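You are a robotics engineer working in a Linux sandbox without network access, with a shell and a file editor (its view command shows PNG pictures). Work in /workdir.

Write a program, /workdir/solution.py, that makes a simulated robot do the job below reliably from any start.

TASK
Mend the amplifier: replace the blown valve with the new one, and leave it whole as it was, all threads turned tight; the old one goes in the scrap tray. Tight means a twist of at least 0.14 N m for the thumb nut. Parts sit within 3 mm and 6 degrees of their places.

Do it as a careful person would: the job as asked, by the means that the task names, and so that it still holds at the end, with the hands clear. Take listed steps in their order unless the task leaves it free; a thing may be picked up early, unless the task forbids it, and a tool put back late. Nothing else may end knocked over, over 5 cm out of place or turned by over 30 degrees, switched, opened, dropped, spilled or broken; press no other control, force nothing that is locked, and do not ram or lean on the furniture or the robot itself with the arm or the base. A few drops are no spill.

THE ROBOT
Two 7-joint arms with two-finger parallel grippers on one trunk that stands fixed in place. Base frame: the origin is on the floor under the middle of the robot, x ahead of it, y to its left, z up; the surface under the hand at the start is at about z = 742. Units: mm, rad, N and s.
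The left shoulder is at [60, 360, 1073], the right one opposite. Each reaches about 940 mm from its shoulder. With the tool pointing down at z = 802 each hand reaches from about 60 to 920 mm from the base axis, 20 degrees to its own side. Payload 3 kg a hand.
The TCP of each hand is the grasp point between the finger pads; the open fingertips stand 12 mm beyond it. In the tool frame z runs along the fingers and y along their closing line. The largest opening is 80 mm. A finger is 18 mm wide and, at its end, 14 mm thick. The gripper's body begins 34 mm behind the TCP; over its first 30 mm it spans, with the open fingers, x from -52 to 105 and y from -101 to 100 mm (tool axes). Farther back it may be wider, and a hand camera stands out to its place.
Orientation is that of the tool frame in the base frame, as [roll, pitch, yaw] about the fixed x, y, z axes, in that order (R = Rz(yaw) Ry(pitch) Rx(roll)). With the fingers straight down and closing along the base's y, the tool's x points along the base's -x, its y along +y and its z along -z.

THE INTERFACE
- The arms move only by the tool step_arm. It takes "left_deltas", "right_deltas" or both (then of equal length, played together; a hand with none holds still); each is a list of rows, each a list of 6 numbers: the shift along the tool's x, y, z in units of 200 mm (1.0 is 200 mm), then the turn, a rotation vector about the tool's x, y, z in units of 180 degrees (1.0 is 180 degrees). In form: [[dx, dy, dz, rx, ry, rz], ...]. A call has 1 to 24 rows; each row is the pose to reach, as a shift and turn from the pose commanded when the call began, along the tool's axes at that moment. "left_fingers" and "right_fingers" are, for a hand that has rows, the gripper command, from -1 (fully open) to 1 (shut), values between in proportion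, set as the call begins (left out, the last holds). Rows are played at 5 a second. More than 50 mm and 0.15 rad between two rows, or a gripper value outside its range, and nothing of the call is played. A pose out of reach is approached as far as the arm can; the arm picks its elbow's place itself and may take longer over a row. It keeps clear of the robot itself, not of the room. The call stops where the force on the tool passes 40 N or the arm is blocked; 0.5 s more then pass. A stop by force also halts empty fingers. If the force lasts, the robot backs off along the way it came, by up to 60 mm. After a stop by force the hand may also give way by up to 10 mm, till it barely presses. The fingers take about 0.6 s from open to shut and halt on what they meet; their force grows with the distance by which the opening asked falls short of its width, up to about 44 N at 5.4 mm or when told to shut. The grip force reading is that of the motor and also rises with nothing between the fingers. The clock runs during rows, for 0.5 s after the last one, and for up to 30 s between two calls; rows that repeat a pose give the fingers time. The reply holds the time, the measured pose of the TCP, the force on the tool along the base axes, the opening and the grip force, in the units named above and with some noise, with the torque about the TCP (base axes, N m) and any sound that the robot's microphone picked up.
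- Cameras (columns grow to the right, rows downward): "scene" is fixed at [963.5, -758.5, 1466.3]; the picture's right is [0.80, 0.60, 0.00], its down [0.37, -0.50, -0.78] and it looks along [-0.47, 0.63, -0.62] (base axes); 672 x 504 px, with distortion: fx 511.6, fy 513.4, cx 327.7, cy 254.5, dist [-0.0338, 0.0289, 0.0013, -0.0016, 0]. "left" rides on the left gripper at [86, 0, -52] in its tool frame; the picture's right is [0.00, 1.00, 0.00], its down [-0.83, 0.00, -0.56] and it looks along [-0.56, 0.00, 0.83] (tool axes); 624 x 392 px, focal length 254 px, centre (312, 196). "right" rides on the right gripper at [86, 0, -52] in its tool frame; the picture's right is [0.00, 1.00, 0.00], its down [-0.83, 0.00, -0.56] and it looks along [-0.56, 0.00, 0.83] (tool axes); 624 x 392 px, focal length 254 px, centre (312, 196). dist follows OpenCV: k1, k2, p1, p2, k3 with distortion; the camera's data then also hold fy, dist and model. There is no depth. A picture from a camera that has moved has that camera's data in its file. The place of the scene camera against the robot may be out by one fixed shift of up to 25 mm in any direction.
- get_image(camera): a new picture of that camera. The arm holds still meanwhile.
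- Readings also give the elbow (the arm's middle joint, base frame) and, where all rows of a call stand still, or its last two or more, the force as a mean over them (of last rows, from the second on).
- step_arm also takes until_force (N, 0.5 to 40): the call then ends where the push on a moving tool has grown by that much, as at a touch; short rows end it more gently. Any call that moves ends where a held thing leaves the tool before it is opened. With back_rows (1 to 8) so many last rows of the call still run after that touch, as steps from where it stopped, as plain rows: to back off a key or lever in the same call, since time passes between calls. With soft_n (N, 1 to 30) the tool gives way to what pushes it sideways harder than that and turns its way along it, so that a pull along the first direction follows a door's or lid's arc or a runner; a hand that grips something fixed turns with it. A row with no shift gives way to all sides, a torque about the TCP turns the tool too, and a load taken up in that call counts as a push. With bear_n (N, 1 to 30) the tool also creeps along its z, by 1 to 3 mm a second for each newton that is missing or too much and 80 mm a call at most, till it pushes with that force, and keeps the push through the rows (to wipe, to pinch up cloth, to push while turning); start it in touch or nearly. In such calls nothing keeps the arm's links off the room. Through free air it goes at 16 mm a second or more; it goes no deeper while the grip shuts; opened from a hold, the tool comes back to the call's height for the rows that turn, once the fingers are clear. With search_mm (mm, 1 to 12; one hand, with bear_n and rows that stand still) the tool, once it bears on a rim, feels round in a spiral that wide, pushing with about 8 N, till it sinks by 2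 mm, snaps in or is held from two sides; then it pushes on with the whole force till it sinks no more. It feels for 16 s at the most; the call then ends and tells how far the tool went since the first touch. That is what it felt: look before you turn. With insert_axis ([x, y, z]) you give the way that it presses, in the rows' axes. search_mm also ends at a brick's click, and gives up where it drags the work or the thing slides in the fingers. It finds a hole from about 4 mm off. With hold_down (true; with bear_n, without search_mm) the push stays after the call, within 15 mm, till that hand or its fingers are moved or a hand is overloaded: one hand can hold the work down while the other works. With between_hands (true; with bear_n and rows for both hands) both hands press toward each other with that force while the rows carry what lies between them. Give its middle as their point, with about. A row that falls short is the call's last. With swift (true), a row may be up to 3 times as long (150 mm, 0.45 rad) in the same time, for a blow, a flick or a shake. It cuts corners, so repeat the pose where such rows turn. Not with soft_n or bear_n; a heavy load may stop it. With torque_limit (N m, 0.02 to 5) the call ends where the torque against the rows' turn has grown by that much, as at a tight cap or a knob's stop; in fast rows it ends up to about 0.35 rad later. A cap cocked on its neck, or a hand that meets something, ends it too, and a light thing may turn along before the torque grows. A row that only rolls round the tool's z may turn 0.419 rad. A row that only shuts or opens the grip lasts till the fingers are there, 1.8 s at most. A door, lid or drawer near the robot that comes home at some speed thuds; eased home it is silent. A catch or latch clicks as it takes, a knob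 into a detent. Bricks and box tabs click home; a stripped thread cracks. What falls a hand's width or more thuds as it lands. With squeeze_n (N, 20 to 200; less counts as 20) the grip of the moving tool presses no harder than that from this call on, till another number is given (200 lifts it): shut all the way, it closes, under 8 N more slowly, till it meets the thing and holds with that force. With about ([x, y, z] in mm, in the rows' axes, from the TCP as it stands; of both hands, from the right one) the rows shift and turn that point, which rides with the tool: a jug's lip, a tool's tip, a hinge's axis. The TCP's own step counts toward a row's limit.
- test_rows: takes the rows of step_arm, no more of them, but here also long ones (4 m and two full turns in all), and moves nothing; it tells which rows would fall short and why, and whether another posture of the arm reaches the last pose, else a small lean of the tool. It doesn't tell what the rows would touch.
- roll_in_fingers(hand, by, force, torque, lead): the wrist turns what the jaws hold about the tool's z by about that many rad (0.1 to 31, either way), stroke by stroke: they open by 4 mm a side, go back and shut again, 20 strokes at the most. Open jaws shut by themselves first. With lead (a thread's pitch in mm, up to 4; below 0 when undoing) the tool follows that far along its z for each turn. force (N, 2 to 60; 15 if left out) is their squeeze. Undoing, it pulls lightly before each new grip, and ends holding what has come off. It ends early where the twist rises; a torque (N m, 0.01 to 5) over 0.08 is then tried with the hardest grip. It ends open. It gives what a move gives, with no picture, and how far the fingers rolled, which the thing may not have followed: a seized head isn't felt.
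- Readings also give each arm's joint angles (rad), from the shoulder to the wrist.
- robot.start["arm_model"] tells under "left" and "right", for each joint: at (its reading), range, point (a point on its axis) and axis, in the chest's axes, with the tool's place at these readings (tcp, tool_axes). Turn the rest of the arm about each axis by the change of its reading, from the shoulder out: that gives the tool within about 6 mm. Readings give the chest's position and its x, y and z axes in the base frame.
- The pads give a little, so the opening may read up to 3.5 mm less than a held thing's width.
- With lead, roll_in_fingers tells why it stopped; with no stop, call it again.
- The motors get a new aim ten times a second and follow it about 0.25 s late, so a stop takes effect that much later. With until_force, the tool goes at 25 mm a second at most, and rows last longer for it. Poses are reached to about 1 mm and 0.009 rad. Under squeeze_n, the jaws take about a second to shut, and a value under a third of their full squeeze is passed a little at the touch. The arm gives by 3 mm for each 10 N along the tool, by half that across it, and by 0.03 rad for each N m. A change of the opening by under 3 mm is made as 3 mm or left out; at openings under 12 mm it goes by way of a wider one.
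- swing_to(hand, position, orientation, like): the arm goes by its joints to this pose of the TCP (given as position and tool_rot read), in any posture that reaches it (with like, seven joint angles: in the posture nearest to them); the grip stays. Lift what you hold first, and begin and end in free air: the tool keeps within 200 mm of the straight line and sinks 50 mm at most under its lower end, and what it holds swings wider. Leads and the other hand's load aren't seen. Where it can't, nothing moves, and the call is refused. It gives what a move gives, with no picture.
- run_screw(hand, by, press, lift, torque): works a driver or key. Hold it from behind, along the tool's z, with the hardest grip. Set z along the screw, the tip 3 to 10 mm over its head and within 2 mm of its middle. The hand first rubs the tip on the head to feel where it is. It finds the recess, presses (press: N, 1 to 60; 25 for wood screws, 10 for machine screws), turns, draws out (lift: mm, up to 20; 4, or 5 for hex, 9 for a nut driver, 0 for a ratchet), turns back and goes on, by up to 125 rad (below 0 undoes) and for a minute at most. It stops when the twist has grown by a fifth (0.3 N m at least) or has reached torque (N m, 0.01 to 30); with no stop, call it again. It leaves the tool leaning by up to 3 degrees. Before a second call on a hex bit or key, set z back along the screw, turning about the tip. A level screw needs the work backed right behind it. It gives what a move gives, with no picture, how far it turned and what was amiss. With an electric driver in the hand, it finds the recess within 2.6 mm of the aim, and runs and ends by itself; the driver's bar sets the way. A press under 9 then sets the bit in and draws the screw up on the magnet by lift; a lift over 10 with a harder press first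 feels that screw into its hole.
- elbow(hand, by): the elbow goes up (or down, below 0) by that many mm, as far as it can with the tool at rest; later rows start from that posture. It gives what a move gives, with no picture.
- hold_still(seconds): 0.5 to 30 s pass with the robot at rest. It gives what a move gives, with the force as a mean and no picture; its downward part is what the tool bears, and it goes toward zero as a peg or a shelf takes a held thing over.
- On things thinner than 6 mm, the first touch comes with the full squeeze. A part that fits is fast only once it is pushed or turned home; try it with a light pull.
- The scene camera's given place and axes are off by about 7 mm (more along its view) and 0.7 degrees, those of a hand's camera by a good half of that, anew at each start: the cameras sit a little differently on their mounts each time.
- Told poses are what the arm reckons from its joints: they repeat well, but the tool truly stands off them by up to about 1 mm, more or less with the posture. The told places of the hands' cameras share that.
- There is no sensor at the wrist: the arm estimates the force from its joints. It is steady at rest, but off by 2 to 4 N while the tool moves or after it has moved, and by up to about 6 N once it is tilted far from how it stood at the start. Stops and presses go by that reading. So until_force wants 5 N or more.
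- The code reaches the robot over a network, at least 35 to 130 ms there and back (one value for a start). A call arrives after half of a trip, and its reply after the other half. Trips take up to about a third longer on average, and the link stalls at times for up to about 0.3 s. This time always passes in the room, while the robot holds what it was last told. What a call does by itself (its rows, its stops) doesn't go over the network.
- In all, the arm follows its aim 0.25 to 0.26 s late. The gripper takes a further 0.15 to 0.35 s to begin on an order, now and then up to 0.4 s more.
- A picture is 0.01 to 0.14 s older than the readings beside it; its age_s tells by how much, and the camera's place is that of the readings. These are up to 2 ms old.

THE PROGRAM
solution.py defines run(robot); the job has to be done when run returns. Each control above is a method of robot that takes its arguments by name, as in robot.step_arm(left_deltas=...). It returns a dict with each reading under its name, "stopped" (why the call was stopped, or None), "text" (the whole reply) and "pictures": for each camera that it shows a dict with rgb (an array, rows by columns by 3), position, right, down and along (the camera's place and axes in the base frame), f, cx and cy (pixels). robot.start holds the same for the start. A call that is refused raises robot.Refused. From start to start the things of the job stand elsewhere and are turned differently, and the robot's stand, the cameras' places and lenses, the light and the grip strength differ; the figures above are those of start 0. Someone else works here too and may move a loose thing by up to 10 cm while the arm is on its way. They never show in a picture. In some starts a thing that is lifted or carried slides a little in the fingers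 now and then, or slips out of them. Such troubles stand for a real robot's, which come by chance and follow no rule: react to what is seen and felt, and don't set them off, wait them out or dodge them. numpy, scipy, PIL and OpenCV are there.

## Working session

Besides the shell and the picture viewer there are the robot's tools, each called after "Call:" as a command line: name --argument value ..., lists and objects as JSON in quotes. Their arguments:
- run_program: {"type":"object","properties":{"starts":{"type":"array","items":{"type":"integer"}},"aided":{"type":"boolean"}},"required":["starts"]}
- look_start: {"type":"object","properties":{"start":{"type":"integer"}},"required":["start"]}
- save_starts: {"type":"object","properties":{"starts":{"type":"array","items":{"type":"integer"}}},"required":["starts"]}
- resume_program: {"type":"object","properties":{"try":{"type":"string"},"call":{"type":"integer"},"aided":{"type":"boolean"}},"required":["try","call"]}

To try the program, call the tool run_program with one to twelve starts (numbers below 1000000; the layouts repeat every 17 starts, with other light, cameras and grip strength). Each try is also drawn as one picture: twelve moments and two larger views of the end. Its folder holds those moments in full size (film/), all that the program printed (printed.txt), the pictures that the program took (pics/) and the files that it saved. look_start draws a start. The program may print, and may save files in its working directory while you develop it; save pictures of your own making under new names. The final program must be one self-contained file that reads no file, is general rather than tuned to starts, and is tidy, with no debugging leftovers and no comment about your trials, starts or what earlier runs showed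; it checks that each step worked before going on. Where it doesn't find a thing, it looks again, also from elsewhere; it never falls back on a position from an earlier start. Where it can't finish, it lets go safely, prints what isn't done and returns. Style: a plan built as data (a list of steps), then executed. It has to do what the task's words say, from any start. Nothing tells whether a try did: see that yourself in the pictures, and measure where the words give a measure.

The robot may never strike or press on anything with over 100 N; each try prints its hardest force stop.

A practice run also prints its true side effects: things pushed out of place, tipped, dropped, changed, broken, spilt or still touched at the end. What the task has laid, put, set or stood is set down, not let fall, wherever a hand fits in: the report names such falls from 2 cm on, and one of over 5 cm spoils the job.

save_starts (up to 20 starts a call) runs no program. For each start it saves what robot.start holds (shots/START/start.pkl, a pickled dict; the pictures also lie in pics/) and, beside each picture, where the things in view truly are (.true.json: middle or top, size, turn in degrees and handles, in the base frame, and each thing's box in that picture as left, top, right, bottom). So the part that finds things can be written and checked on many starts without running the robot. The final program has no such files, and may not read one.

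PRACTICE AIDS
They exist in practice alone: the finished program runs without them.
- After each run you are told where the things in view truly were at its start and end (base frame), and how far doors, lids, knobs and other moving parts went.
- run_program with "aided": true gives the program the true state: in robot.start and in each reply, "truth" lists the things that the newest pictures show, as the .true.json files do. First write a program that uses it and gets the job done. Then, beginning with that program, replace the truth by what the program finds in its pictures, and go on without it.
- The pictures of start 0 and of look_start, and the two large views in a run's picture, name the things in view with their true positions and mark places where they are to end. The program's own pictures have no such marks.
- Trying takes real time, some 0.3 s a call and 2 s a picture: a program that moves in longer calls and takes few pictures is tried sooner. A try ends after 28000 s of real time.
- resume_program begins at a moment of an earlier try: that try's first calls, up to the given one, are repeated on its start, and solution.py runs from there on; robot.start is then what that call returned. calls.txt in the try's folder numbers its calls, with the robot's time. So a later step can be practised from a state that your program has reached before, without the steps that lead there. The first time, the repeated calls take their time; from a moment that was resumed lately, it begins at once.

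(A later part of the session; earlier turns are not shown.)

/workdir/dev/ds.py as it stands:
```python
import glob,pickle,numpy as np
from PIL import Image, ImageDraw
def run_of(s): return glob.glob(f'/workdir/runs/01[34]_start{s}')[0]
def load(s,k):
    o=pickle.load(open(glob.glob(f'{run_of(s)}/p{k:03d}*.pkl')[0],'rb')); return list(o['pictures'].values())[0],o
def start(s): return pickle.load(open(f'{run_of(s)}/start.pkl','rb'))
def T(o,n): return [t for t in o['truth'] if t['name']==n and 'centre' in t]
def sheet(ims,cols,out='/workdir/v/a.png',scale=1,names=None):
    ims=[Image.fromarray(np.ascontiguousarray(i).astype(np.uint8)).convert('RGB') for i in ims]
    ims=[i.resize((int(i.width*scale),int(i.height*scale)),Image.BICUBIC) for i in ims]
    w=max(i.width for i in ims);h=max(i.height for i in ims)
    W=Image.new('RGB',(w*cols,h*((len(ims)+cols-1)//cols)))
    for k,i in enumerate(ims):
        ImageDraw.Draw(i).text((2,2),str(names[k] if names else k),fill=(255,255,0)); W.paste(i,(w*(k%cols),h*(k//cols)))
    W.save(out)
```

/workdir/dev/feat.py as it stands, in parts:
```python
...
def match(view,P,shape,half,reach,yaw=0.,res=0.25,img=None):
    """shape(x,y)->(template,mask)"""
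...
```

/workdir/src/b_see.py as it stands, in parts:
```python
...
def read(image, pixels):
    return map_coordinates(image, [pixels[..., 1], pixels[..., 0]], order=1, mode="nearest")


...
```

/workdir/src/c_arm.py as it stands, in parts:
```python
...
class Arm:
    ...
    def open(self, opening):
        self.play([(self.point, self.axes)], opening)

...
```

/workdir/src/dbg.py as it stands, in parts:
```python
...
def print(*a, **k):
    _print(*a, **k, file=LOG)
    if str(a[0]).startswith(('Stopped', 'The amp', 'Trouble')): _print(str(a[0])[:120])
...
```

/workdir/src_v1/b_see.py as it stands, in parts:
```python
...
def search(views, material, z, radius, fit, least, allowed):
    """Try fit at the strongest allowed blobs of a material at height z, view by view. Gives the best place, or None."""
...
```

```bash
cd /workdir; cat src/dbg.py src/dbg_watch.py; cat dev/lg.sh dev/ed.py; ls dev
```

```text
# ---------------------------------------------------------------- development logging only
import pickle, traceback, base64, zlib, functools
np.set_printoptions(precision=1, suppress=True, linewidth=220)
LOG = open('log.txt', 'w', buffering=1)
_print = print
def print(*a, **k):
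    _print(*a, **k, file=LOG)
    if str(a[0]).startswith(('Stopped', 'The amp', 'Trouble')): _print(str(a[0])[:120])
class Spy:
    def __init__(s, robot):
        s.r, s.start, s.Refused, s.calls, s.pics, s.truth, s.clock = robot, robot.start, robot.Refused, 0, 0, {}, 0
        s.elbow = -99; s.seen = set(); s.note(robot.start)
    def once(s, key):
        new = key is not None and key not in s.seen; s.seen.add(key); return new
    def note(s, o):
        for name in {t['name'] for t in o.get('truth', [])}:
            s.truth[name] = [t for t in o['truth'] if t['name'] == name and 'centre' in t]
        s.fresh = {t['name'] for t in o.get('truth', [])}
    def __getattr__(s, name):
        f = getattr(s.r, name)
        def call(**k):
            o = f(**k); s.calls += 1
            if name == 'test_rows':
                if 'every row' not in o['text']: print(f'      [{s.calls}] TEST', o['text'][:160].replace('\n', ' | '))
                return o
            s.clock = o.get('clock', s.clock)
            if name == 'swing_to': print(f'      [{s.calls}] SWING', k['hand'], o[k['hand'] + '_joint angles'], o[k['hand'] + '_position'])
            for h in ('left', 'right'):
                q, e = o.get(h + '_joint angles'), o.get(h + '_elbow')
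                if q and (abs(q[2]) > 1.2 or e[2] < 1120) and s.calls > s.elbow + 25:
                    s.elbow = s.calls; print(f'      [{s.calls}] ELBOW', h, e, q, o[h + '_position'])
            if name == 'get_image':
                s.pics += 1; s.note(o)
                pickle.dump(dict(o, pictures={c: dict(p, rgb=None) for c, p in o['pictures'].items()}), open(f'm{s.pics:03d}.pkl', 'wb'))
            for l in o['text'].split('\n'):
                if 'heard' in l: print(f'      [{s.calls}] {l}')
            if o.get('stopped') and 'as much as was asked' not in o['stopped'] and 'torque_limit' not in k: print(f'      [{s.calls}] STOP', o['stopped'][:200])
            extra = [l for l in o['text'].split('\n') if any(w in l for w in ('short', 'slid', 'slip', 'left the', 'reach'))]
            if extra and not o.get('stopped'): print(f'      [{s.calls}] NOTE', ' | '.join(extra)[:300])
            return o
        return call
def TT(name, near=None):
    ts = SPY.truth.get(name, [])
    if near is not None and ts: ts = [min(ts, key=lambda t: norm(np.array(t['centre']) - near))]
    return [(t['centre'], t['yaw'], t['tilt']) for t in ts] if name in SPY.fresh else '-'
def fmt(v):
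    if isinstance(v, Place): return f'<{v.point} {math.degrees(v.yaw):.1f}' + (f' t{math.degrees(v.tilt):.0f}>' if v.tilt else '>')
    if isinstance(v, (tuple, list)): return '(' + ', '.join(fmt(x) for x in v) + ')'
    if isinstance(v, (float, np.floating)): return f'{v:.2f}'
    if isinstance(v, Stripe): return f'<stripe sc {v.score:.2f} ang {math.degrees(v.angle):.0f} aside {v.aside:.1f} along {v.along:.1f}>'
    if isinstance(v, Arm): return v.name
    return str(v)
def watch(owner, name, say):
    f = owner[name] if isinstance(owner, dict) else getattr(owner, name)
    @functools.wraps(f)
    def g(*a, **k):
        r = f(*a, **k); t = say(r, *a, **k)
        if t: print(f'    [{SPY.calls} p{SPY.pics}] {name}: {t}')
        return r
    if isinstance(owner, dict): owner[name] = g
    else: setattr(owner, name, g)
def st(a): return f'{a.name[0]} {a.measured()[0]} d{a.measured()[0] - a.point} F{a.reading("force")} w{a.reading("grip_width")}/{a.reading("finger_force")}'
G = globals()
exec(open('/workdir/src/dbg_watch.py').read()) if False else None
#WATCH
def truth_now():
    for c in ('scene', 'left', 'right'): SPY.get_image(camera=c)
    print('      truth', {n: [(t['centre'], t['yaw'], t['tilt']) for t in SPY.truth.get(n, [])] for n in ('thumb nut', 'valve cage', 'new valve', 'blown valve', 'scrap tray')})
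_run = run
def run(robot):
    global SPY
    SPY = Spy(robot); pickle.dump({k: v for k, v in robot.start.items() if k != 'pictures'}, open('start.pkl', 'wb'))
    for i, step in enumerate(PLAN):
        def wrapped(job, *a, step=step, i=i):
            global JOB; JOB = job
            print(f'{i} {step.name} (call {SPY.calls}, pic {SPY.pics}, t {SPY.clock}) q2 {job.left.reading("joint angles")[2]} {job.right.reading("joint angles")[2]}')
            try: return step.action(job, *a)
            except Exception as e:
                print('   !!', type(e).__name__, e, '|', ' < '.join(f'{f.name}:{f.lineno}' for f in traceback.extract_tb(e.__traceback__)[::-1][:7] if f.name != 'g'))
                for arm in (job.left, job.right): print('     ', st(arm), arm.reading('joint angles'))
                truth_now()
                raise
        PLAN[i] = step._replace(action=wrapped)
    _run(SPY)
    print('END', SPY.calls, SPY.pics, SPY.clock)
NAME = {'thumb nut': 'thumb nut', 'cage': 'valve cage', 'new valve': 'new valve', 'blown valve': 'blown valve', 'scrap tray': 'scrap tray'}
watch(G, 'fit_amp', lambda r, si, *a: f'{fmt(r[0])} rms {r[2]:.2f} n {[len(p) for _, p in si]} truth {TT("valve cage")}')
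watch(Job, 'survey', lambda r, j: f'arm {j.arm.name} amp {fmt(j.amp)} tray {fmt(j.tray.place)} valve {fmt(j.new.place)} gap {j.bench.gap} back {j.bench.back:.0f}')
PLAN[0] = PLAN[0]._replace(action=Job.survey)
watch(Landmarks, 'follow', lambda r, *a: f'{fmt(r)} cage {TT("valve cage")} nuts {TT("thumb nut")} new {TT("new valve")}')
watch(Workplace, 'parking', lambda r, *a: fmt(r))
watch(Workplace, 'sightings', lambda r, j, v, k: f'{k.name} {fmt(sorted(r, key=lambda f: -f[1])[:3])}' if r and SPY.pics > 5 else '')
watch(G, 'fit_loose', lambda r, v, k, p, f, *a: f'{k.name} {fmt(r)} floor {f} truth {TT(NAME[k.name], p)}' if len(v) > 1 else '')
watch(Workplace, 'examine', lambda r, j, p, g, *a: f'{p.kind.name} guess {fmt(g)} -> {fmt(p.place) if r else None}')
def share(views, tray): return [round(float(view.shows("on_red", grid(tray.point, (52, 34), 3.0, tray.yaw)).mean()), 2) for view in views]
watch(Job, 'find_tray', lambda r, j, *a: f'share {share(r, j.tray.place)} old {TT("blown valve")}')
_grasp = Workplace.grasp
def grasp(j, arm, part, point, axes, grip):
    c = [h.cost for h in j.bad_holds[-1:] if h.point is point]
    print(f'    [{SPY.calls}] grasp {arm.name} {part.kind.name} at {point} yaw {math.degrees(bearing(axes[:, 1])) - 90:.0f} z-axis {np.round(axes[:, 2] * 100)} middle {grip.middle} lean {math.degrees(grip.lean()):.0f} w {grip.width} cost {fmt(c)}')
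    return _grasp(j, arm, part, point, axes, grip)
Workplace.grasp = grasp
watch(Arm, 'can_take', lambda r, a, p, x: '' if r else f'no {a.name} {p}')
watch(Arm, 'lower', lambda r, a, *x: f'{r:.1f} {st(a)}')
watch(Arm, 'feel', lambda r, a, w, *x: f'touched {st(a)}' if r and (len(x) == 0 or x[0] != [6.0]) else '')
watch(Arm, 'take', lambda r, a, *x: st(a))
watch(Arm, 'shut', lambda r, a, w, f: '' if r else st(a))
_free = Thread.is_free
RISES = []
def is_free(t):
    arm = t.arm; z = arm.measured()[0][2]; d = z - arm.point[2]; play = arm.play; zs = []
    def spy(*a, **k):
        r = play(*a, **k); zs.append(arm.measured()[0][2]); return r
    arm.play = spy
    try: r = _free(t)
    finally: del arm.play
    RISES.append(round(float(zs[0] - z), 1))
    if r or len(RISES) == 1: print(f'    [{SPY.calls}] is_free {r} d {d:.1f} rises {RISES} {t.top} {st(arm)}')
    if r: RISES.clear()
    return r
Thread.is_free = is_free
def peek(arm, name, near=None):
    SPY.get_image(camera=arm.name); return TT(name, near)
_straighten = Job.straighten_valve
def straighten(j):
    print('    before', peek(j.arm, 'new valve'), st(j.arm), [t['centre'] for t in SPY.truth.get('valve amplifier', [])])
    _straighten(j)
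Job.straighten_valve = straighten
_tighten = Job.tighten_nut
def tighten(j, i):
    RISES.clear(); _tighten(j, i); print('    tight', peek(j.arm, 'thumb nut', j.arm.point))
Job.tighten_nut = tighten
PLAN[:] = [s._replace(action=tighten) if s.action is _tighten else s for s in PLAN]
watch(Thread, 'sweep', lambda r, t, *a, **k: f'{r} at {math.degrees(t.half - wrap(t.arm.yaw() - t.yaw)):.0f} top {t.top} T {np.array(t.arm.reading("wrist_torque")) * 100} ff {t.arm.reading("finger_force")} {peek(t.arm, "thumb nut", t.top) if r else ""}' if k else '')
watch(G, 'fit_nut', lambda r, v, p, *a: f'{fmt(r)}' if r[1] > 0.5 else '')
watch(G, 'fit_held_cage', lambda r, v, p: f'above {r[0]:.2f} turn {math.degrees(r[1]):.2f} truth {TT("valve cage")}')
watch(Stripe, '__init__', lambda r, s, v, t, a: f'{fmt(s)} off_key {math.degrees(wrap(bearing(s.direction) - JOB.amp.yaw + math.pi / 2)):.1f} truth {TT("new valve")}')
watch(Job, 'stripe_in', lambda r, *a: f'roll {math.degrees(r.roll):.1f}' if r else '')
#!/bin/bash
# lg.sh RUN pattern : grep the logs of a run
for d in $(ls -d /workdir/runs/$1_start* | sort -V); do echo "== $(basename $d)"; grep -E "$2" $d/log.txt | sed -e 's/ cage \[.*//' | cut -c1-${3:-210}; done
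def sub(p,pairs,new=None):
    if new is not None: pairs=[(pairs,new)]
    s=open(p).read()
    for a,b in pairs:
        assert s.count(a)==1,(a,s.count(a))
        s=s.replace(a,b)
    open(p,'w').write(s)
def between(p,a,b,new):
    s=open(p).read(); i=s.index(a); j=s.index(b,i+1) if b else len(s)
    open(p,'w').write(s[:i]+new+s[j:])
L.py
b1.py
b2.py
b3.py
b4.py
c1.py
c2.py
cal.pkl
ds.py
e1.py
e10.py
e11.py
e12.py
e2.py
e3.py
e4.py
e5.py
e6.py
e7.py
e8.py
e9.py
ed.py
feat.py
fix.pkl
fix2.pkl
geo.py
ik.py
lg.sh
lib0.py
lib1.py
m1.py
m2.py
mont.py
nuts.pkl
obs.pkl
padfix.pkl
pads.py
r1.py
r10.py
r11.py
r12.py
r13.py
r14.py
r15.py
r16.py
r2.py
r3.py
r4.py
r5.py
r6.py
r7.py
r8.py
r9.py
show.py
t1.py
t2.py
t3.py
t4.py
t5.py
t6.py
t7.py
x1.py
x2.py
x3.py
```

```bash
cd /workdir; for s in 118 110 114; do echo == $s; grep -E "^1[0-4] |sweep|tight |END" runs/027_start$s/log.txt | cut -c1-200; done; cat dev/x3.py | head -60
```

```text
== 118
10 start the near thumb nut (call 555, pic 37, t 922.0) q2 -0.108 -0.166
11 screw the near thumb nut tight (call 604, pic 41, t 992.0) q2 0.29 -0.166
    [671 p43] sweep: True at 4 top [813.1 320.6 900.2] T [  7.   6. -10.] ff 41.6 [([813.0, 320.0, 894.0], 95.0, 0)]
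    [677 p44] sweep: True at 2 top [813.  320.6 900. ] T [8. 9. 0.] ff 42.3 [([813.0, 320.0, 893.0], -38.0, 0)]
    [683 p45] sweep: True at 2 top [813.  320.6 900. ] T [  0.  -8. -38.] ff 42.3 [([813.0, 320.0, 893.0], -39.0, 0)]
    tight [([813.0, 320.0, 893.0], -39.0, 0)]
12 start the far thumb nut (call 688, pic 46, t 1138.1) q2 -0.213 -0.166
13 screw the far thumb nut tight (call 732, pic 50, t 1204.2) q2 0.365 -0.166
    [849 p52] sweep: True at 78 top [902.1 233.8 900. ] T [-6. -1.  6.] ff 42.0 [([902.0, 234.0, 893.0], 69.0, 0)]
    [855 p53] sweep: True at 0 top [902.1 233.8 900. ] T [ 10.   4. -10.] ff 42.2 [([902.0, 234.0, 893.0], 68.0, 0)]
    [861 p54] sweep: True at 3 top [902.  233.8 900. ] T [13. -9. 14.] ff 42.0 [([902.0, 234.0, 893.0], 67.0, 0)]
    tight [([902.0, 234.0, 893.0], 66.0, 0)]
14 take the hands clear (call 866, pic 55, t 1469.9) q2 -0.185 -0.166
END 870 55 1477.2
== 110
10 start the near thumb nut (call 502, pic 34, t 831.7) q2 0.195 -0.145
11 screw the near thumb nut tight (call 551, pic 38, t 902.2) q2 0.452 -0.145
    [621 p40] sweep: True at 127 top [780.3 184.6 900.2] T [9. 3. 5.] ff 32.2 [([780.0, 185.0, 893.0], 42.0, 0)]
    [627 p41] sweep: True at 2 top [780.5 184.6 900. ] T [-18.   3.   1.] ff 32.2 [([780.0, 185.0, 893.0], 23.0, 0)]
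    [633 p42] sweep: True at 4 top [780.5 184.6 900. ] T [  8. -10.  20.] ff 32.2 [([780.0, 185.0, 893.0], 21.0, 0)]
    tight [([780.0, 185.0, 893.0], 20.0, 0)]
12 start the far thumb nut (call 638, pic 43, t 1051.7) q2 -0.115 -0.145
13 screw the far thumb nut tight (call 681, pic 47, t 1116.4) q2 0.326 -0.145
    [779 p49] sweep: True at 60 top [835.7  73.4 900.2] T [16. -3.  6.] ff 31.7 [([836.0, 73.0, 893.0], -30.0, 0)]
    [785 p50] sweep: True at 1 top [835.7  73.3 900. ] T [ 21.  16. -15.] ff 31.7 [([836.0, 73.0, 893.0], -43.0, 0)]
    [791 p51] sweep: True at 2 top [835.7  73.3 900. ] T [22. 10.  3.] ff 31.9 [([836.0, 73.0, 893.0], -44.0, 0)]
    tight [([836.0, 73.0, 893.0], -45.0, 0)]
14 take the hands clear (call 796, pic 52, t 1361.2) q2 -0.15 -0.145
END 800 52 1368.7
== 114
10 start the near thumb nut (call 534, pic 36, t 825.1) q2 -0.038 0.042
11 screw the near thumb nut tight (call 581, pic 40, t 893.1) q2 -0.038 -0.579
    [651 p42] sweep: True at 74 top [ 728.7 -117.4  900.2] T [  2. -27.  13.] ff 42.4 [([729.0, -117.0, 893.0], -12.0, 0)]
    [657 p43] sweep: True at 3 top [ 728.6 -117.4  900. ] T [  9. -61.  -1.] ff 41.7 [([729.0, -117.0, 893.0], -19.0, 0)]
    [663 p44] sweep: True at 13 top [ 728.6 -117.4  900. ] T [ 12. -52. -10.] ff 42.0 [([729.0, -117.0, 893.0], -26.0, 0)]
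    tight [([729.0, -117.0, 893.0], -27.0, 0)]
12 start the far thumb nut (call 668, pic 45, t 1040.5) q2 -0.038 -0.072
13 screw the far thumb nut tight (call 711, pic 49, t 1105.9) q2 -0.038 -0.482
    [780 p51] sweep: True at 119 top [721.9   6.3 900.2] T [-12. -13.  23.] ff 41.8 [([722.0, 6.0, 893.0], -16.0, 0)]
    [786 p52] sweep: True at 1 top [721.9   6.3 900. ] T [ -7. -34.  20.] ff 41.9 [([722.0, 6.0, 893.0], -40.0, 0)]
    [792 p53] sweep: True at 1 top [721.9   6.2 900. ] T [-16.  12.   2.] ff 42.2 [([722.0, 6.0, 893.0], -41.0, 0)]
    tight [([722.0, 6.0, 893.0], -41.0, 0)]
14 take the hands clear (call 797, pic 54, t 1257.0) q2 -0.038 0.157
END 799 54 1261.8
def run(robot):
    global SPY
    SPY = Spy(robot)
    job = Job(SPY); job.survey(); job.measure_amp(); arm = job.arm
    def yaw(tag):
        SPY.get_image(camera=arm.name); t = TT('thumb nut', job.amp(job.posts[NEAR] + Z * 900)); _print(tag, t[0][1], end=' | ')
    def strokes(th, way, n, tag):
        arm.move(*th.pose(-way * th.half), 10.0)
        for _ in range(n):
            th.grip(HARDEST); ff = arm.reading('finger_force'); th.stroke(way); tw = th.release(); yaw(f'{tag} tw {tw:.2f} ff {ff}'); th.sweep(-way)
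        _print()
    th = job.reach_nut(NEAR, 1); yaw('orig')
    for lean, half in ((24, 35), (16, 45), (8, 60)):
        th.lean, th.half = 0.0, math.radians(40); strokes(th, 1, 1, 'undo')
        arm.move(*th.pose(0.0), 10.0)
        if lean == 24:
            o = SPY.roll_in_fingers(hand=arm.name, by=2.0, torque=0.14, force=25, lead=1.0); _print([l[:150] for l in o['text'].split('\n') if 'roll' in l or 'twist' in l])
            arm.reply = o; arm.point, arm.axes = arm.measured(); yaw('builtin'); arm.open(34)
        th.lean, th.half = math.radians(lean), math.radians(half); strokes(th, -1, 4, f'lean{lean}')
        th.lean, th.half = 0.0, math.radians(40); strokes(th, -1, 2, 'vert')
    arm.rise(1000)
```

```bash
cd /workdir; cut -c1-260 runs/027_start108/log.txt | head -70
```

```text
0 look over the bench (call 0, pic 0, t 0) q2 0.147 0.072
    [15 p5] survey: arm left amp <[772.5 162.3   0. ] -82.5> tray <[ 526.3 -171.5  762. ] 162.0> valve <[ 585.3 -345.8  758. ] 200.0 t90> gap (np.float64(-105.0), np.float64(361.7759680174364)) back 729
1 measure the amplifier (call 15, pic 5, t 17.9) q2 0.276 -0.475
    [29 p9] fit_amp: <[774.3 162.4   0. ] -82.2> rms 0.13 n [10, 12, 12] truth [([774.0, 162.0, 856.0], -82.0, 0)]
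    [33 p10] follow: <[773.9 162.6   0. ] -82.3> cage [([774.0, 162.0, 856.0], -82.0, 0)] nuts [([765.0, 223.0, 893.0], -82.0, 0), ([782.0, 100.0, 893.0], -82.0, 0)] new [([582.0, -348.0, 762.0], 77.0, 82)]
2 unscrew the far thumb nut (call 33, pic 10, t 41.5) q2 0.152 -0.267
    [36 p11] follow: <[774.3 162.4   0. ] -82.2> cage [([774.0, 162.0, 856.0], -82.0, 0)] nuts [([765.0, 223.0, 893.0], -82.0, 0), ([782.0, 100.0, 893.0], -82.0, 0)] new [([582.0, -348.0, 762.0], 77.0, 82)]
    [36 p11] fit_nut: (<[782.6 100.4 900. ] 0.0>, 0.98)
    [85] is_free False d -0.1 rises [0.0] [782.2 100.4 904.2] l [781.9  99.7 906.6] d[-0.2 -0.8 -0.1] F[-0.3, 1.1, -1.5] w20.6/19.3
    [114] is_free True d -0.3 rises [0.0, 0.0, 0.0, 0.0, 0.0, 2.9] [782.  100.3 906.2] l [782.1 100.2 911.3] d[ 0.1 -0.1 -0.6] F[0.1, 1.8, -1.2] w21.0/20.6
3 put the far thumb nut aside (call 114, pic 11, t 185.5) q2 -0.037 -0.267
      [116] heard: thud
      [116] STOP stopped in row 4 (left hand): the held thing left the tool; the commanded pose is now the measured one
   !! Trouble the thumb nut slipped out of the left hand | check_hold:760 < play:750 < move:778 < park_nut:1490 < wrapped:1917
      l [699.3  89.  923.4] d[0. 0. 0.] F[1.5, 1.8, 1.9] w0.3/0.1 [0.403, 0.599, -0.003, 1.595, 0.005, 0.948, 1.361]
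      r [ 380.6 -470.3 1098.6] d[ 0.6 -0.3 -1.4] F[-0.2, -0.5, -0.8] w80.0/0.0 [-0.021, -0.716, -0.267, 2.63, -0.19, 1.213, -0.157]
      truth {'thumb nut': [([765.0, 223.0, 893.0], -82.0, 0), ([801.0, 56.0, 750.0], -119.0, 90)], 'valve cage': [([774.0, 162.0, 856.0], -82.0, 0)], 'new valve': [([582.0, -348.0, 762.0], 77.0, 82)], 'blown valve': [([774.0, 162.0, 842.0], -82.0, 0)], 'scrap 
Trouble while I tried to put the far thumb nut aside: the thumb nut slipped out of the left hand.
3 put the far thumb nut aside (call 122, pic 14, t 193.5) q2 -0.005 -0.269
    [125 p15] follow: <[774.2 162.8   0. ] -82.2> cage [([774.0, 162.0, 856.0], -82.0, 0)] nuts [([765.0, 223.0, 893.0], -82.0, 0), ([801.0, 56.0, 750.0], -119.0, 90)] new [([582.0, -348.0, 762.0], 77.0, 82)]
    [134 p18] sightings: thumb nut ((<[806.9  51.2 751. ] 248.0 t90>, 0.64))
    [134 p18] sightings: thumb nut ((<[305.  -76.8 748.5] 0.0>, 0.85), (<[305.  -76.8 748.5] 0.0>, 0.85), (<[302.9 -78.9 746.5] 0.0>, 0.85))
    [134 p18] sightings: thumb nut ((<[801.9  56.3 751. ] 318.0 t90>, 0.95))
    [148 p21] fit_loose: thumb nut (<[802.2  55.1 751. ] 332.0 t90>, 0.91) floor 740.0 truth [([801.0, 56.0, 750.0], -119.0, 90)]
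    [148 p21] examine: thumb nut guess <[801.9  56.3 751. ] 318.0 t90> -> <[802.2  55.1 751. ] 332.0 t90>
   !! Trouble the hand has no room beside the thumb nut | pick:1200 < take_nut:1479 < park_nut:1487 < wrapped:1917
      l [770.1  23.2 930.2] d[-0.2  0.3  0.2] F[2.2, 0.8, 1.6] w40.3/0.1 [0.457, 0.974, -0.028, 0.923, 0.023, 1.246, 1.244]
      r [ 380.  -470.5 1099.5] d[ 0.  -0.5 -0.5] F[-0.2, -0.1, 0.4] w80.0/0.1 [-0.023, -0.716, -0.269, 2.628, -0.187, 1.216, -0.164]
      truth {'thumb nut': [([765.0, 223.0, 893.0], -82.0, 0), ([801.0, 56.0, 750.0], -119.0, 90)], 'valve cage': [([774.0, 162.0, 856.0], -82.0, 0)], 'new valve': [([582.0, -348.0, 762.0], 77.0, 82)], 'blown valve': [([774.0, 162.0, 842.0], -82.0, 0)], 'scrap 
Trouble while I tried to put the far thumb nut aside: the hand has no room beside the thumb nut.
3 put the far thumb nut aside (call 154, pic 24, t 236.8) q2 -0.03 -0.269
    [157 p25] follow: <[774.3 162.5   0. ] -82.2> cage [([774.0, 162.0, 856.0], -82.0, 0)] nuts [([765.0, 223.0, 893.0], -82.0, 0), ([801.0, 56.0, 750.0], -119.0, 90)] new [([582.0, -348.0, 762.0], 77.0, 82)]
    [167 p28] sightings: thumb nut ((<[804.2  53.9 751. ] 106.0 t90>, 0.87))
    [167 p28] sightings: thumb nut ((<[359.8 -23.2 746.5] 0.0>, 0.83), (<[359.9 -23.4 746.5] 0.0>, 0.82), (<[360.  -23.3 746.5] 0.0>, 0.82))
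    [167 p28] sightings: thumb nut ((<[801.3  57.3 751. ] 338.0 t90>, 0.96), (<[603.1  72.2 751. ] 186.0 t90>, 0.55), (<[559.7 -30.  751. ] 302.0 t90>, 0.48))
    [182 p31] fit_loose: thumb nut (<[802.9  55.  751. ] 330.0 t90>, 0.92) floor 740.0 truth [([801.0, 56.0, 750.0], -119.0, 90)]
    [182 p31] examine: thumb nut guess <[804.2  53.9 751. ] 106.0 t90> -> <[802.9  55.  751. ] 330.0 t90>
   !! Trouble the hand has no room beside the thumb nut | pick:1200 < take_nut:1479 < park_nut:1487 < wrapped:1917
      l [771.9  20.7 930.1] d[-0.6  0.1  0.1] F[-2.1, 0.9, -1.3] w54.4/0.0 [0.438, 0.991, 0.012, 0.895, -0.01, 1.255, 1.258]
      r [ 379.4 -470.2 1099.4] d[-0.6 -0.2 -0.6] F[1.0, -0.3, 0.3] w80.0/0.1 [-0.023, -0.717, -0.269, 2.63, -0.187, 1.216, -0.162]
      truth {'thumb nut': [([765.0, 223.0, 893.0], -82.0, 0), ([801.0, 56.0, 750.0], -119.0, 90)], 'valve cage': [([774.0, 162.0, 856.0], -82.0, 0)], 'new valve': [([582.0, -348.0, 762.0], 77.0, 82)], 'blown valve': [([774.0, 162.0, 842.0], -82.0, 0)], 'scrap 
Trouble while I tried to put the far thumb nut aside: the hand has no room beside the thumb nut.
3 put the far thumb nut aside (call 188, pic 34, t 281.0) q2 0.01 -0.267
    [191 p35] follow: <[774.1 162.5   0. ] -82.2> cage [([774.0, 162.0, 856.0], -82.0, 0)] nuts [([765.0, 223.0, 893.0], -82.0, 0), ([801.0, 56.0, 750.0], -119.0, 90)] new [([582.0, -348.0, 762.0], 77.0, 82)]
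    [201 p38] sightings: thumb nut ((<[803.4  54.3 751. ] 98.0 t90>, 0.86))
    [201 p38] sightings: thumb nut ((<[360.7 -22.9 746.5] 0.0>, 0.81), (<[360.8 -22.9 746.5] 0.0>, 0.81), (<[360.9 -22.8 746.5] 0.0>, 0.81))
    [201 p38] sightings: thumb nut ((<[801.3  56.8 751. ] 332.0 t90>, 0.94), (<[604.   71.4 751. ] 178.0 t90>, 0.59), (<[562. -33. 751.] 162.0 t90>, 0.50))
    [216 p41] fit_loose: thumb nut (<[801.7  55.1 751. ] 336.0 t90>, 0.92) floor 740.0 truth [([801.0, 56.0, 750.0], -119.0, 90)]
    [216 p41] examine: thumb nut guess <[801.3  56.8 751. ] 332.0 t90> -> <[801.7  55.1 751. ] 336.0 t90>
   !! Trouble the hand has no room beside the thumb nut | pick:1200 < take_nut:1479 < park_nut:1487 < wrapped:1917
      l [769.5  24.4 929.8] d[-0.2  1.  -0.2] F[-0.8, 2.1, 1.5] w68.5/0.0 [0.415, 0.969, 0.049, 0.935, -0.044, 1.239, 1.271]
      r [ 379.4 -470.2 1099.4] d[-0.6 -0.2 -0.6] F[-0.1, -0.1, 0.2] w80.0/0.0 [-0.024, -0.717, -0.267, 2.63, -0.187, 1.216, -0.164]
      truth {'thumb nut': [([765.0, 223.0, 893.0], -82.0, 0), ([801.0, 56.0, 750.0], -119.0, 90)], 'valve cage': [([774.0, 162.0, 856.0], -82.0, 0)], 'new valve': [([582.0, -348.0, 762.0], 77.0, 82)], 'blown valve': [([774.0, 162.0, 842.0], -82.0, 0)], 'scrap 
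Trouble while I tried to put the far thumb nut aside: the hand has no room beside the thumb nut.
3 put the far thumb nut aside (call 222, pic 44, t 325.1) q2 0.047 -0.267
    [225 p45] follow: <[774.2 162.7   0. ] -82.2> cage [([774.0, 162.0, 856.0], -82.0, 0)] nuts [([765.0, 223.0, 893.0], -82.0, 0), ([801.0, 56.0, 750.0], -119.0, 90)] new [([582.0, -348.0, 762.0], 77.0, 82)]
    [235 p48] sightings: thumb nut ((<[804.2  54.3 751. ] 106.0 t90>, 0.85))
    [235 p48] sightings: thumb nut ((<[360.9 -23.  746.5] 0.0>, 0.83), (<[360.7 -22.8 746.5] 0.0>, 0.83), (<[360.7 -22.8 746.5] 0.0>, 0.83))
    [235 p48] sightings: thumb nut ((<[801.4  57.2 751. ] 338.0 t90>, 0.95))
    [250 p51] fit_loose: thumb nut (<[801.5  55.3 751. ] 344.0 t90>, 0.93) floor 740.0 truth [([801.0, 56.0, 750.0], -119.0, 90)]
    [250 p51] examine: thumb nut guess <[804.2  54.3 751. ] 106.0 t90> -> <[801.5  55.3 751. ] 344.0 t90>
   !! Trouble the hand has no room beside the thumb nut | pick:1200 < take_nut:1479 < park_nut:1487 < wrapped:1917
      l [771.7  21.6 929.8] d[-0.7  0.7 -0.2] F[2.8, 2.1, 2.0] w80.0/0.0 [0.403, 0.986, 0.077, 0.904, -0.065, 1.25, 1.274]
      r [ 379.2 -470.2 1099.4] d[-0.8 -0.2 -0.6] F[-0.3, -0.6, -0.7] w80.0/0.1 [-0.024, -0.717, -0.267, 2.63, -0.185, 1.216, -0.164]
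      truth {'thumb nut': [([765.0, 223.0, 893.0], -82.0, 0), ([801.0, 56.0, 750.0], -119.0, 90)], 'valve cage': [([774.0, 162.0, 856.0], -82.0, 0)], 'new valve': [([582.0, -348.0, 762.0], 77.0, 82)], 'blown valve': [([774.0, 162.0, 842.0], -82.0, 0)], 'scrap 
Trouble while I tried to put the far thumb nut aside: the hand has no room beside the thumb nut.
3 put the far thumb nut aside (call 256, pic 54, t 370.1) q2 0.073 -0.267
    [259 p55] follow: <[774.2 162.7   0. ] -82.3> cage [([774.0, 162.0, 856.0], -82.0, 0)] nuts [([765.0, 223.0, 893.0], -82.0, 0), ([801.0, 56.0, 750.0], -119.0, 90)] new [([582.0, -348.0, 762.0], 77.0, 82)]
    [269 p58] sightings: thumb nut ((<[804.3  54.1 751. ] 106.0 t90>, 0.82))
    [269 p58] sightings: thumb nut ((<[360.2 -23.6 746.5] 0.0>, 0.82), (<[360.8 -23.3 746.5] 0.0>, 0.82), (<[360.3 -23.4 746.5] 0.0>, 0.82))
```

```bash
cd /workdir/dev; python L.py 2 1.3 27:108:17 27:108:18 27:108:20 27:108:21
```

```text
(no output)
```

View /workdir/v/a.png

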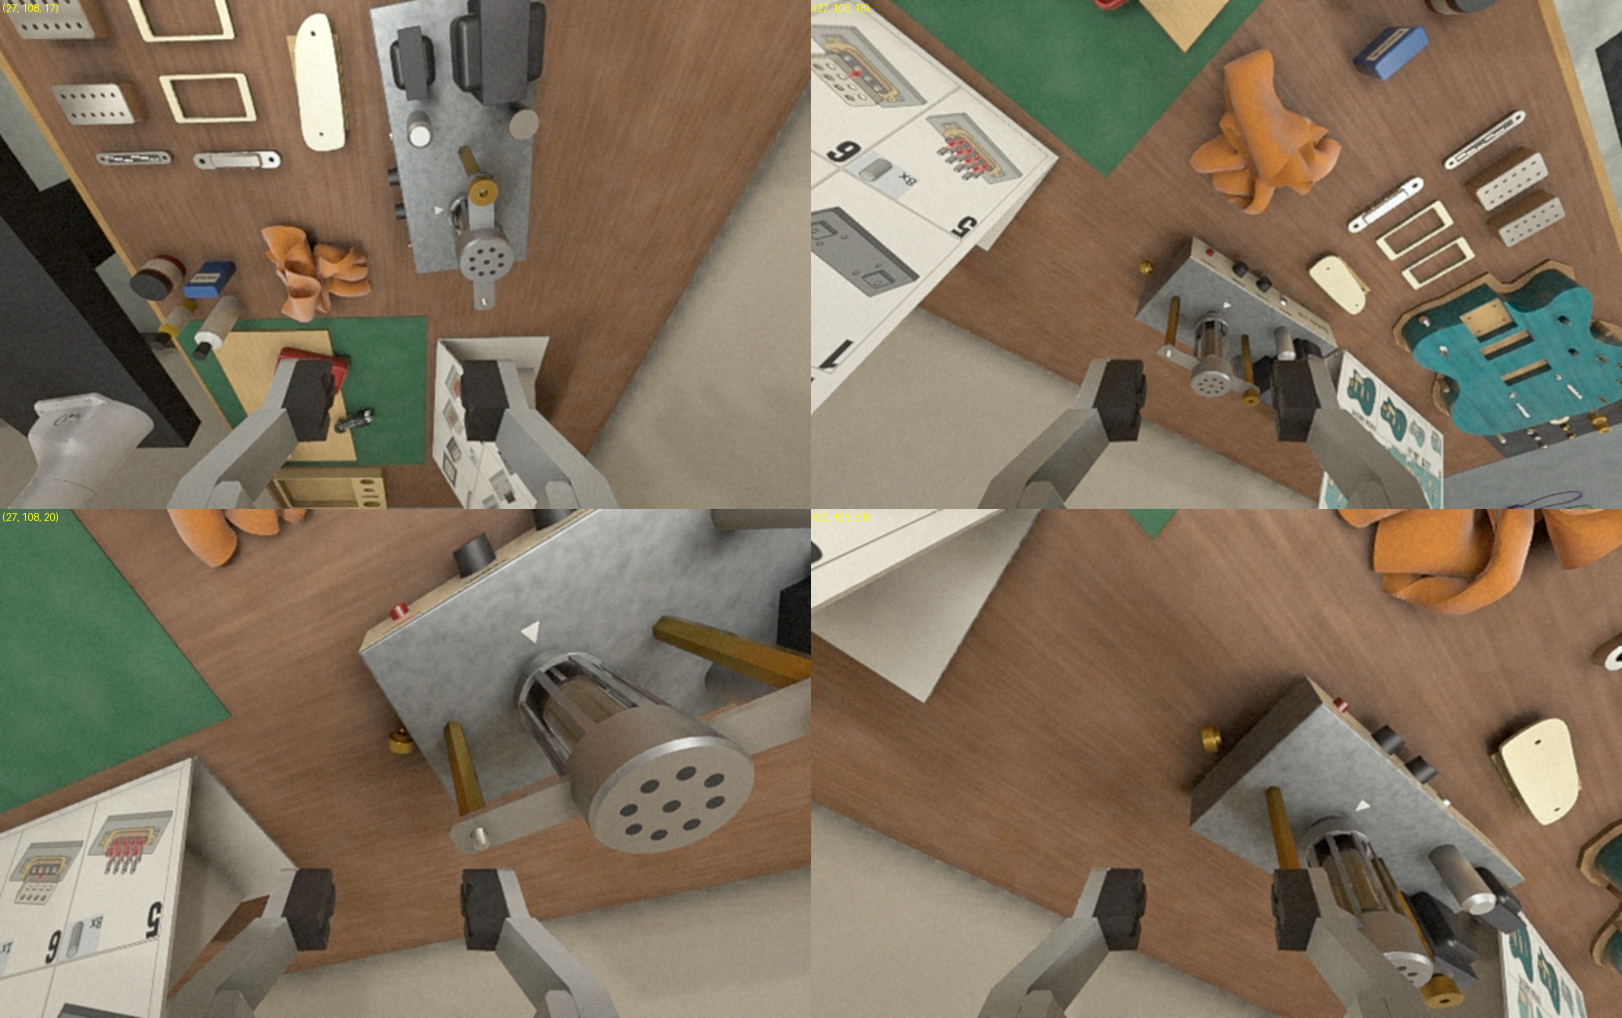

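```bash
cd /workdir; python - <<'E'
import glob,re,ast,math
import numpy as np
for d in sorted(glob.glob('runs/02[2-7]_start*')):
    try: L=open(d+'/log.txt').read().split('\n')
    except: continue
    step=None; amp=None
    for i,l in enumerate(L):
        if re.match(r'\d+ [a-z]',l): step=l.split('(')[0]
        m=re.search(r'fit_amp: <\[\s*([-\d.]+)\s+([-\d.]+).*?\] ([-\d.]+)>',l)
        if m: amp=[float(x) for x in m.groups()]
        if '!!' in l and 'slipped' in l:
            t=ast.literal_eval(L[i+3].split('truth ')[1])
            name=re.search(r'the (.*) slipped',l).group(1); name={'cage':'valve cage'}.get(name,name)
            out=[]
            for c,yaw,tilt in t[name]:
                a=math.radians(amp[2]); dx,dy=c[0]-amp[0],c[1]-amp[1]
                out.append((c,(round(dx*math.cos(a)+dy*math.sin(a)),round(-dx*math.sin(a)+dy*math.cos(a))),tilt))
            print(d[5:],step,name,out, L[-3][:30] if 'END' in L[-2] else '')
E
```

```text
022_start11 3 put the far thumb nut aside  thumb nut [([566.0, 19.0, 746.0], (-61, -166), 0), ([698.0, -140.0, 893.0], (61, 0), 0)] Stopped. Not done: lay the blo
023_start3 3 put the far thumb nut aside  thumb nut [([624.0, 151.0, 746.0], (16, -163), 0), ([751.0, 39.0, 893.0], (62, 0), 0)] Stopped. Not done: lay the blo
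025_start11 8 fit the new valve  new valve [([602.0, -403.0, 757.0], (340, -29), 92)] Stopped. Not done: fit the new
026_start11 3 put the far thumb nut aside  thumb nut [([605.0, 34.0, 746.0], (-85, -132), 180)] The amplifier is mended.
026_start11 5 put the near thumb nut aside  thumb nut [([605.0, 34.0, 746.0], (-85, -132), 180)] The amplifier is mended.
026_start14 12 start the far thumb nut  thumb nut [([540.0, -37.0, 746.0], (-20, -213), 0), ([746.0, -135.0, 893.0], (63, 0), 0)] The amplifier is mended.
026_start3 10 start the near thumb nut  thumb nut [([604.0, 117.0, 746.0], (55, -166), 0), ([615.0, 17.0, 746.0], (141, -113), 180)] Stopped. Not done: screw the n
026_start8 8 fit the new valve  new valve [([497.0, -304.0, 766.0], (248, -472), 92)] The amplifier is mended.
027_start108 3 put the far thumb nut aside  thumb nut [([765.0, 223.0, 893.0], (-61, -1), 0), ([801.0, 56.0, 750.0], (109, 12), 90)] Stopped. Not done: put the far
```

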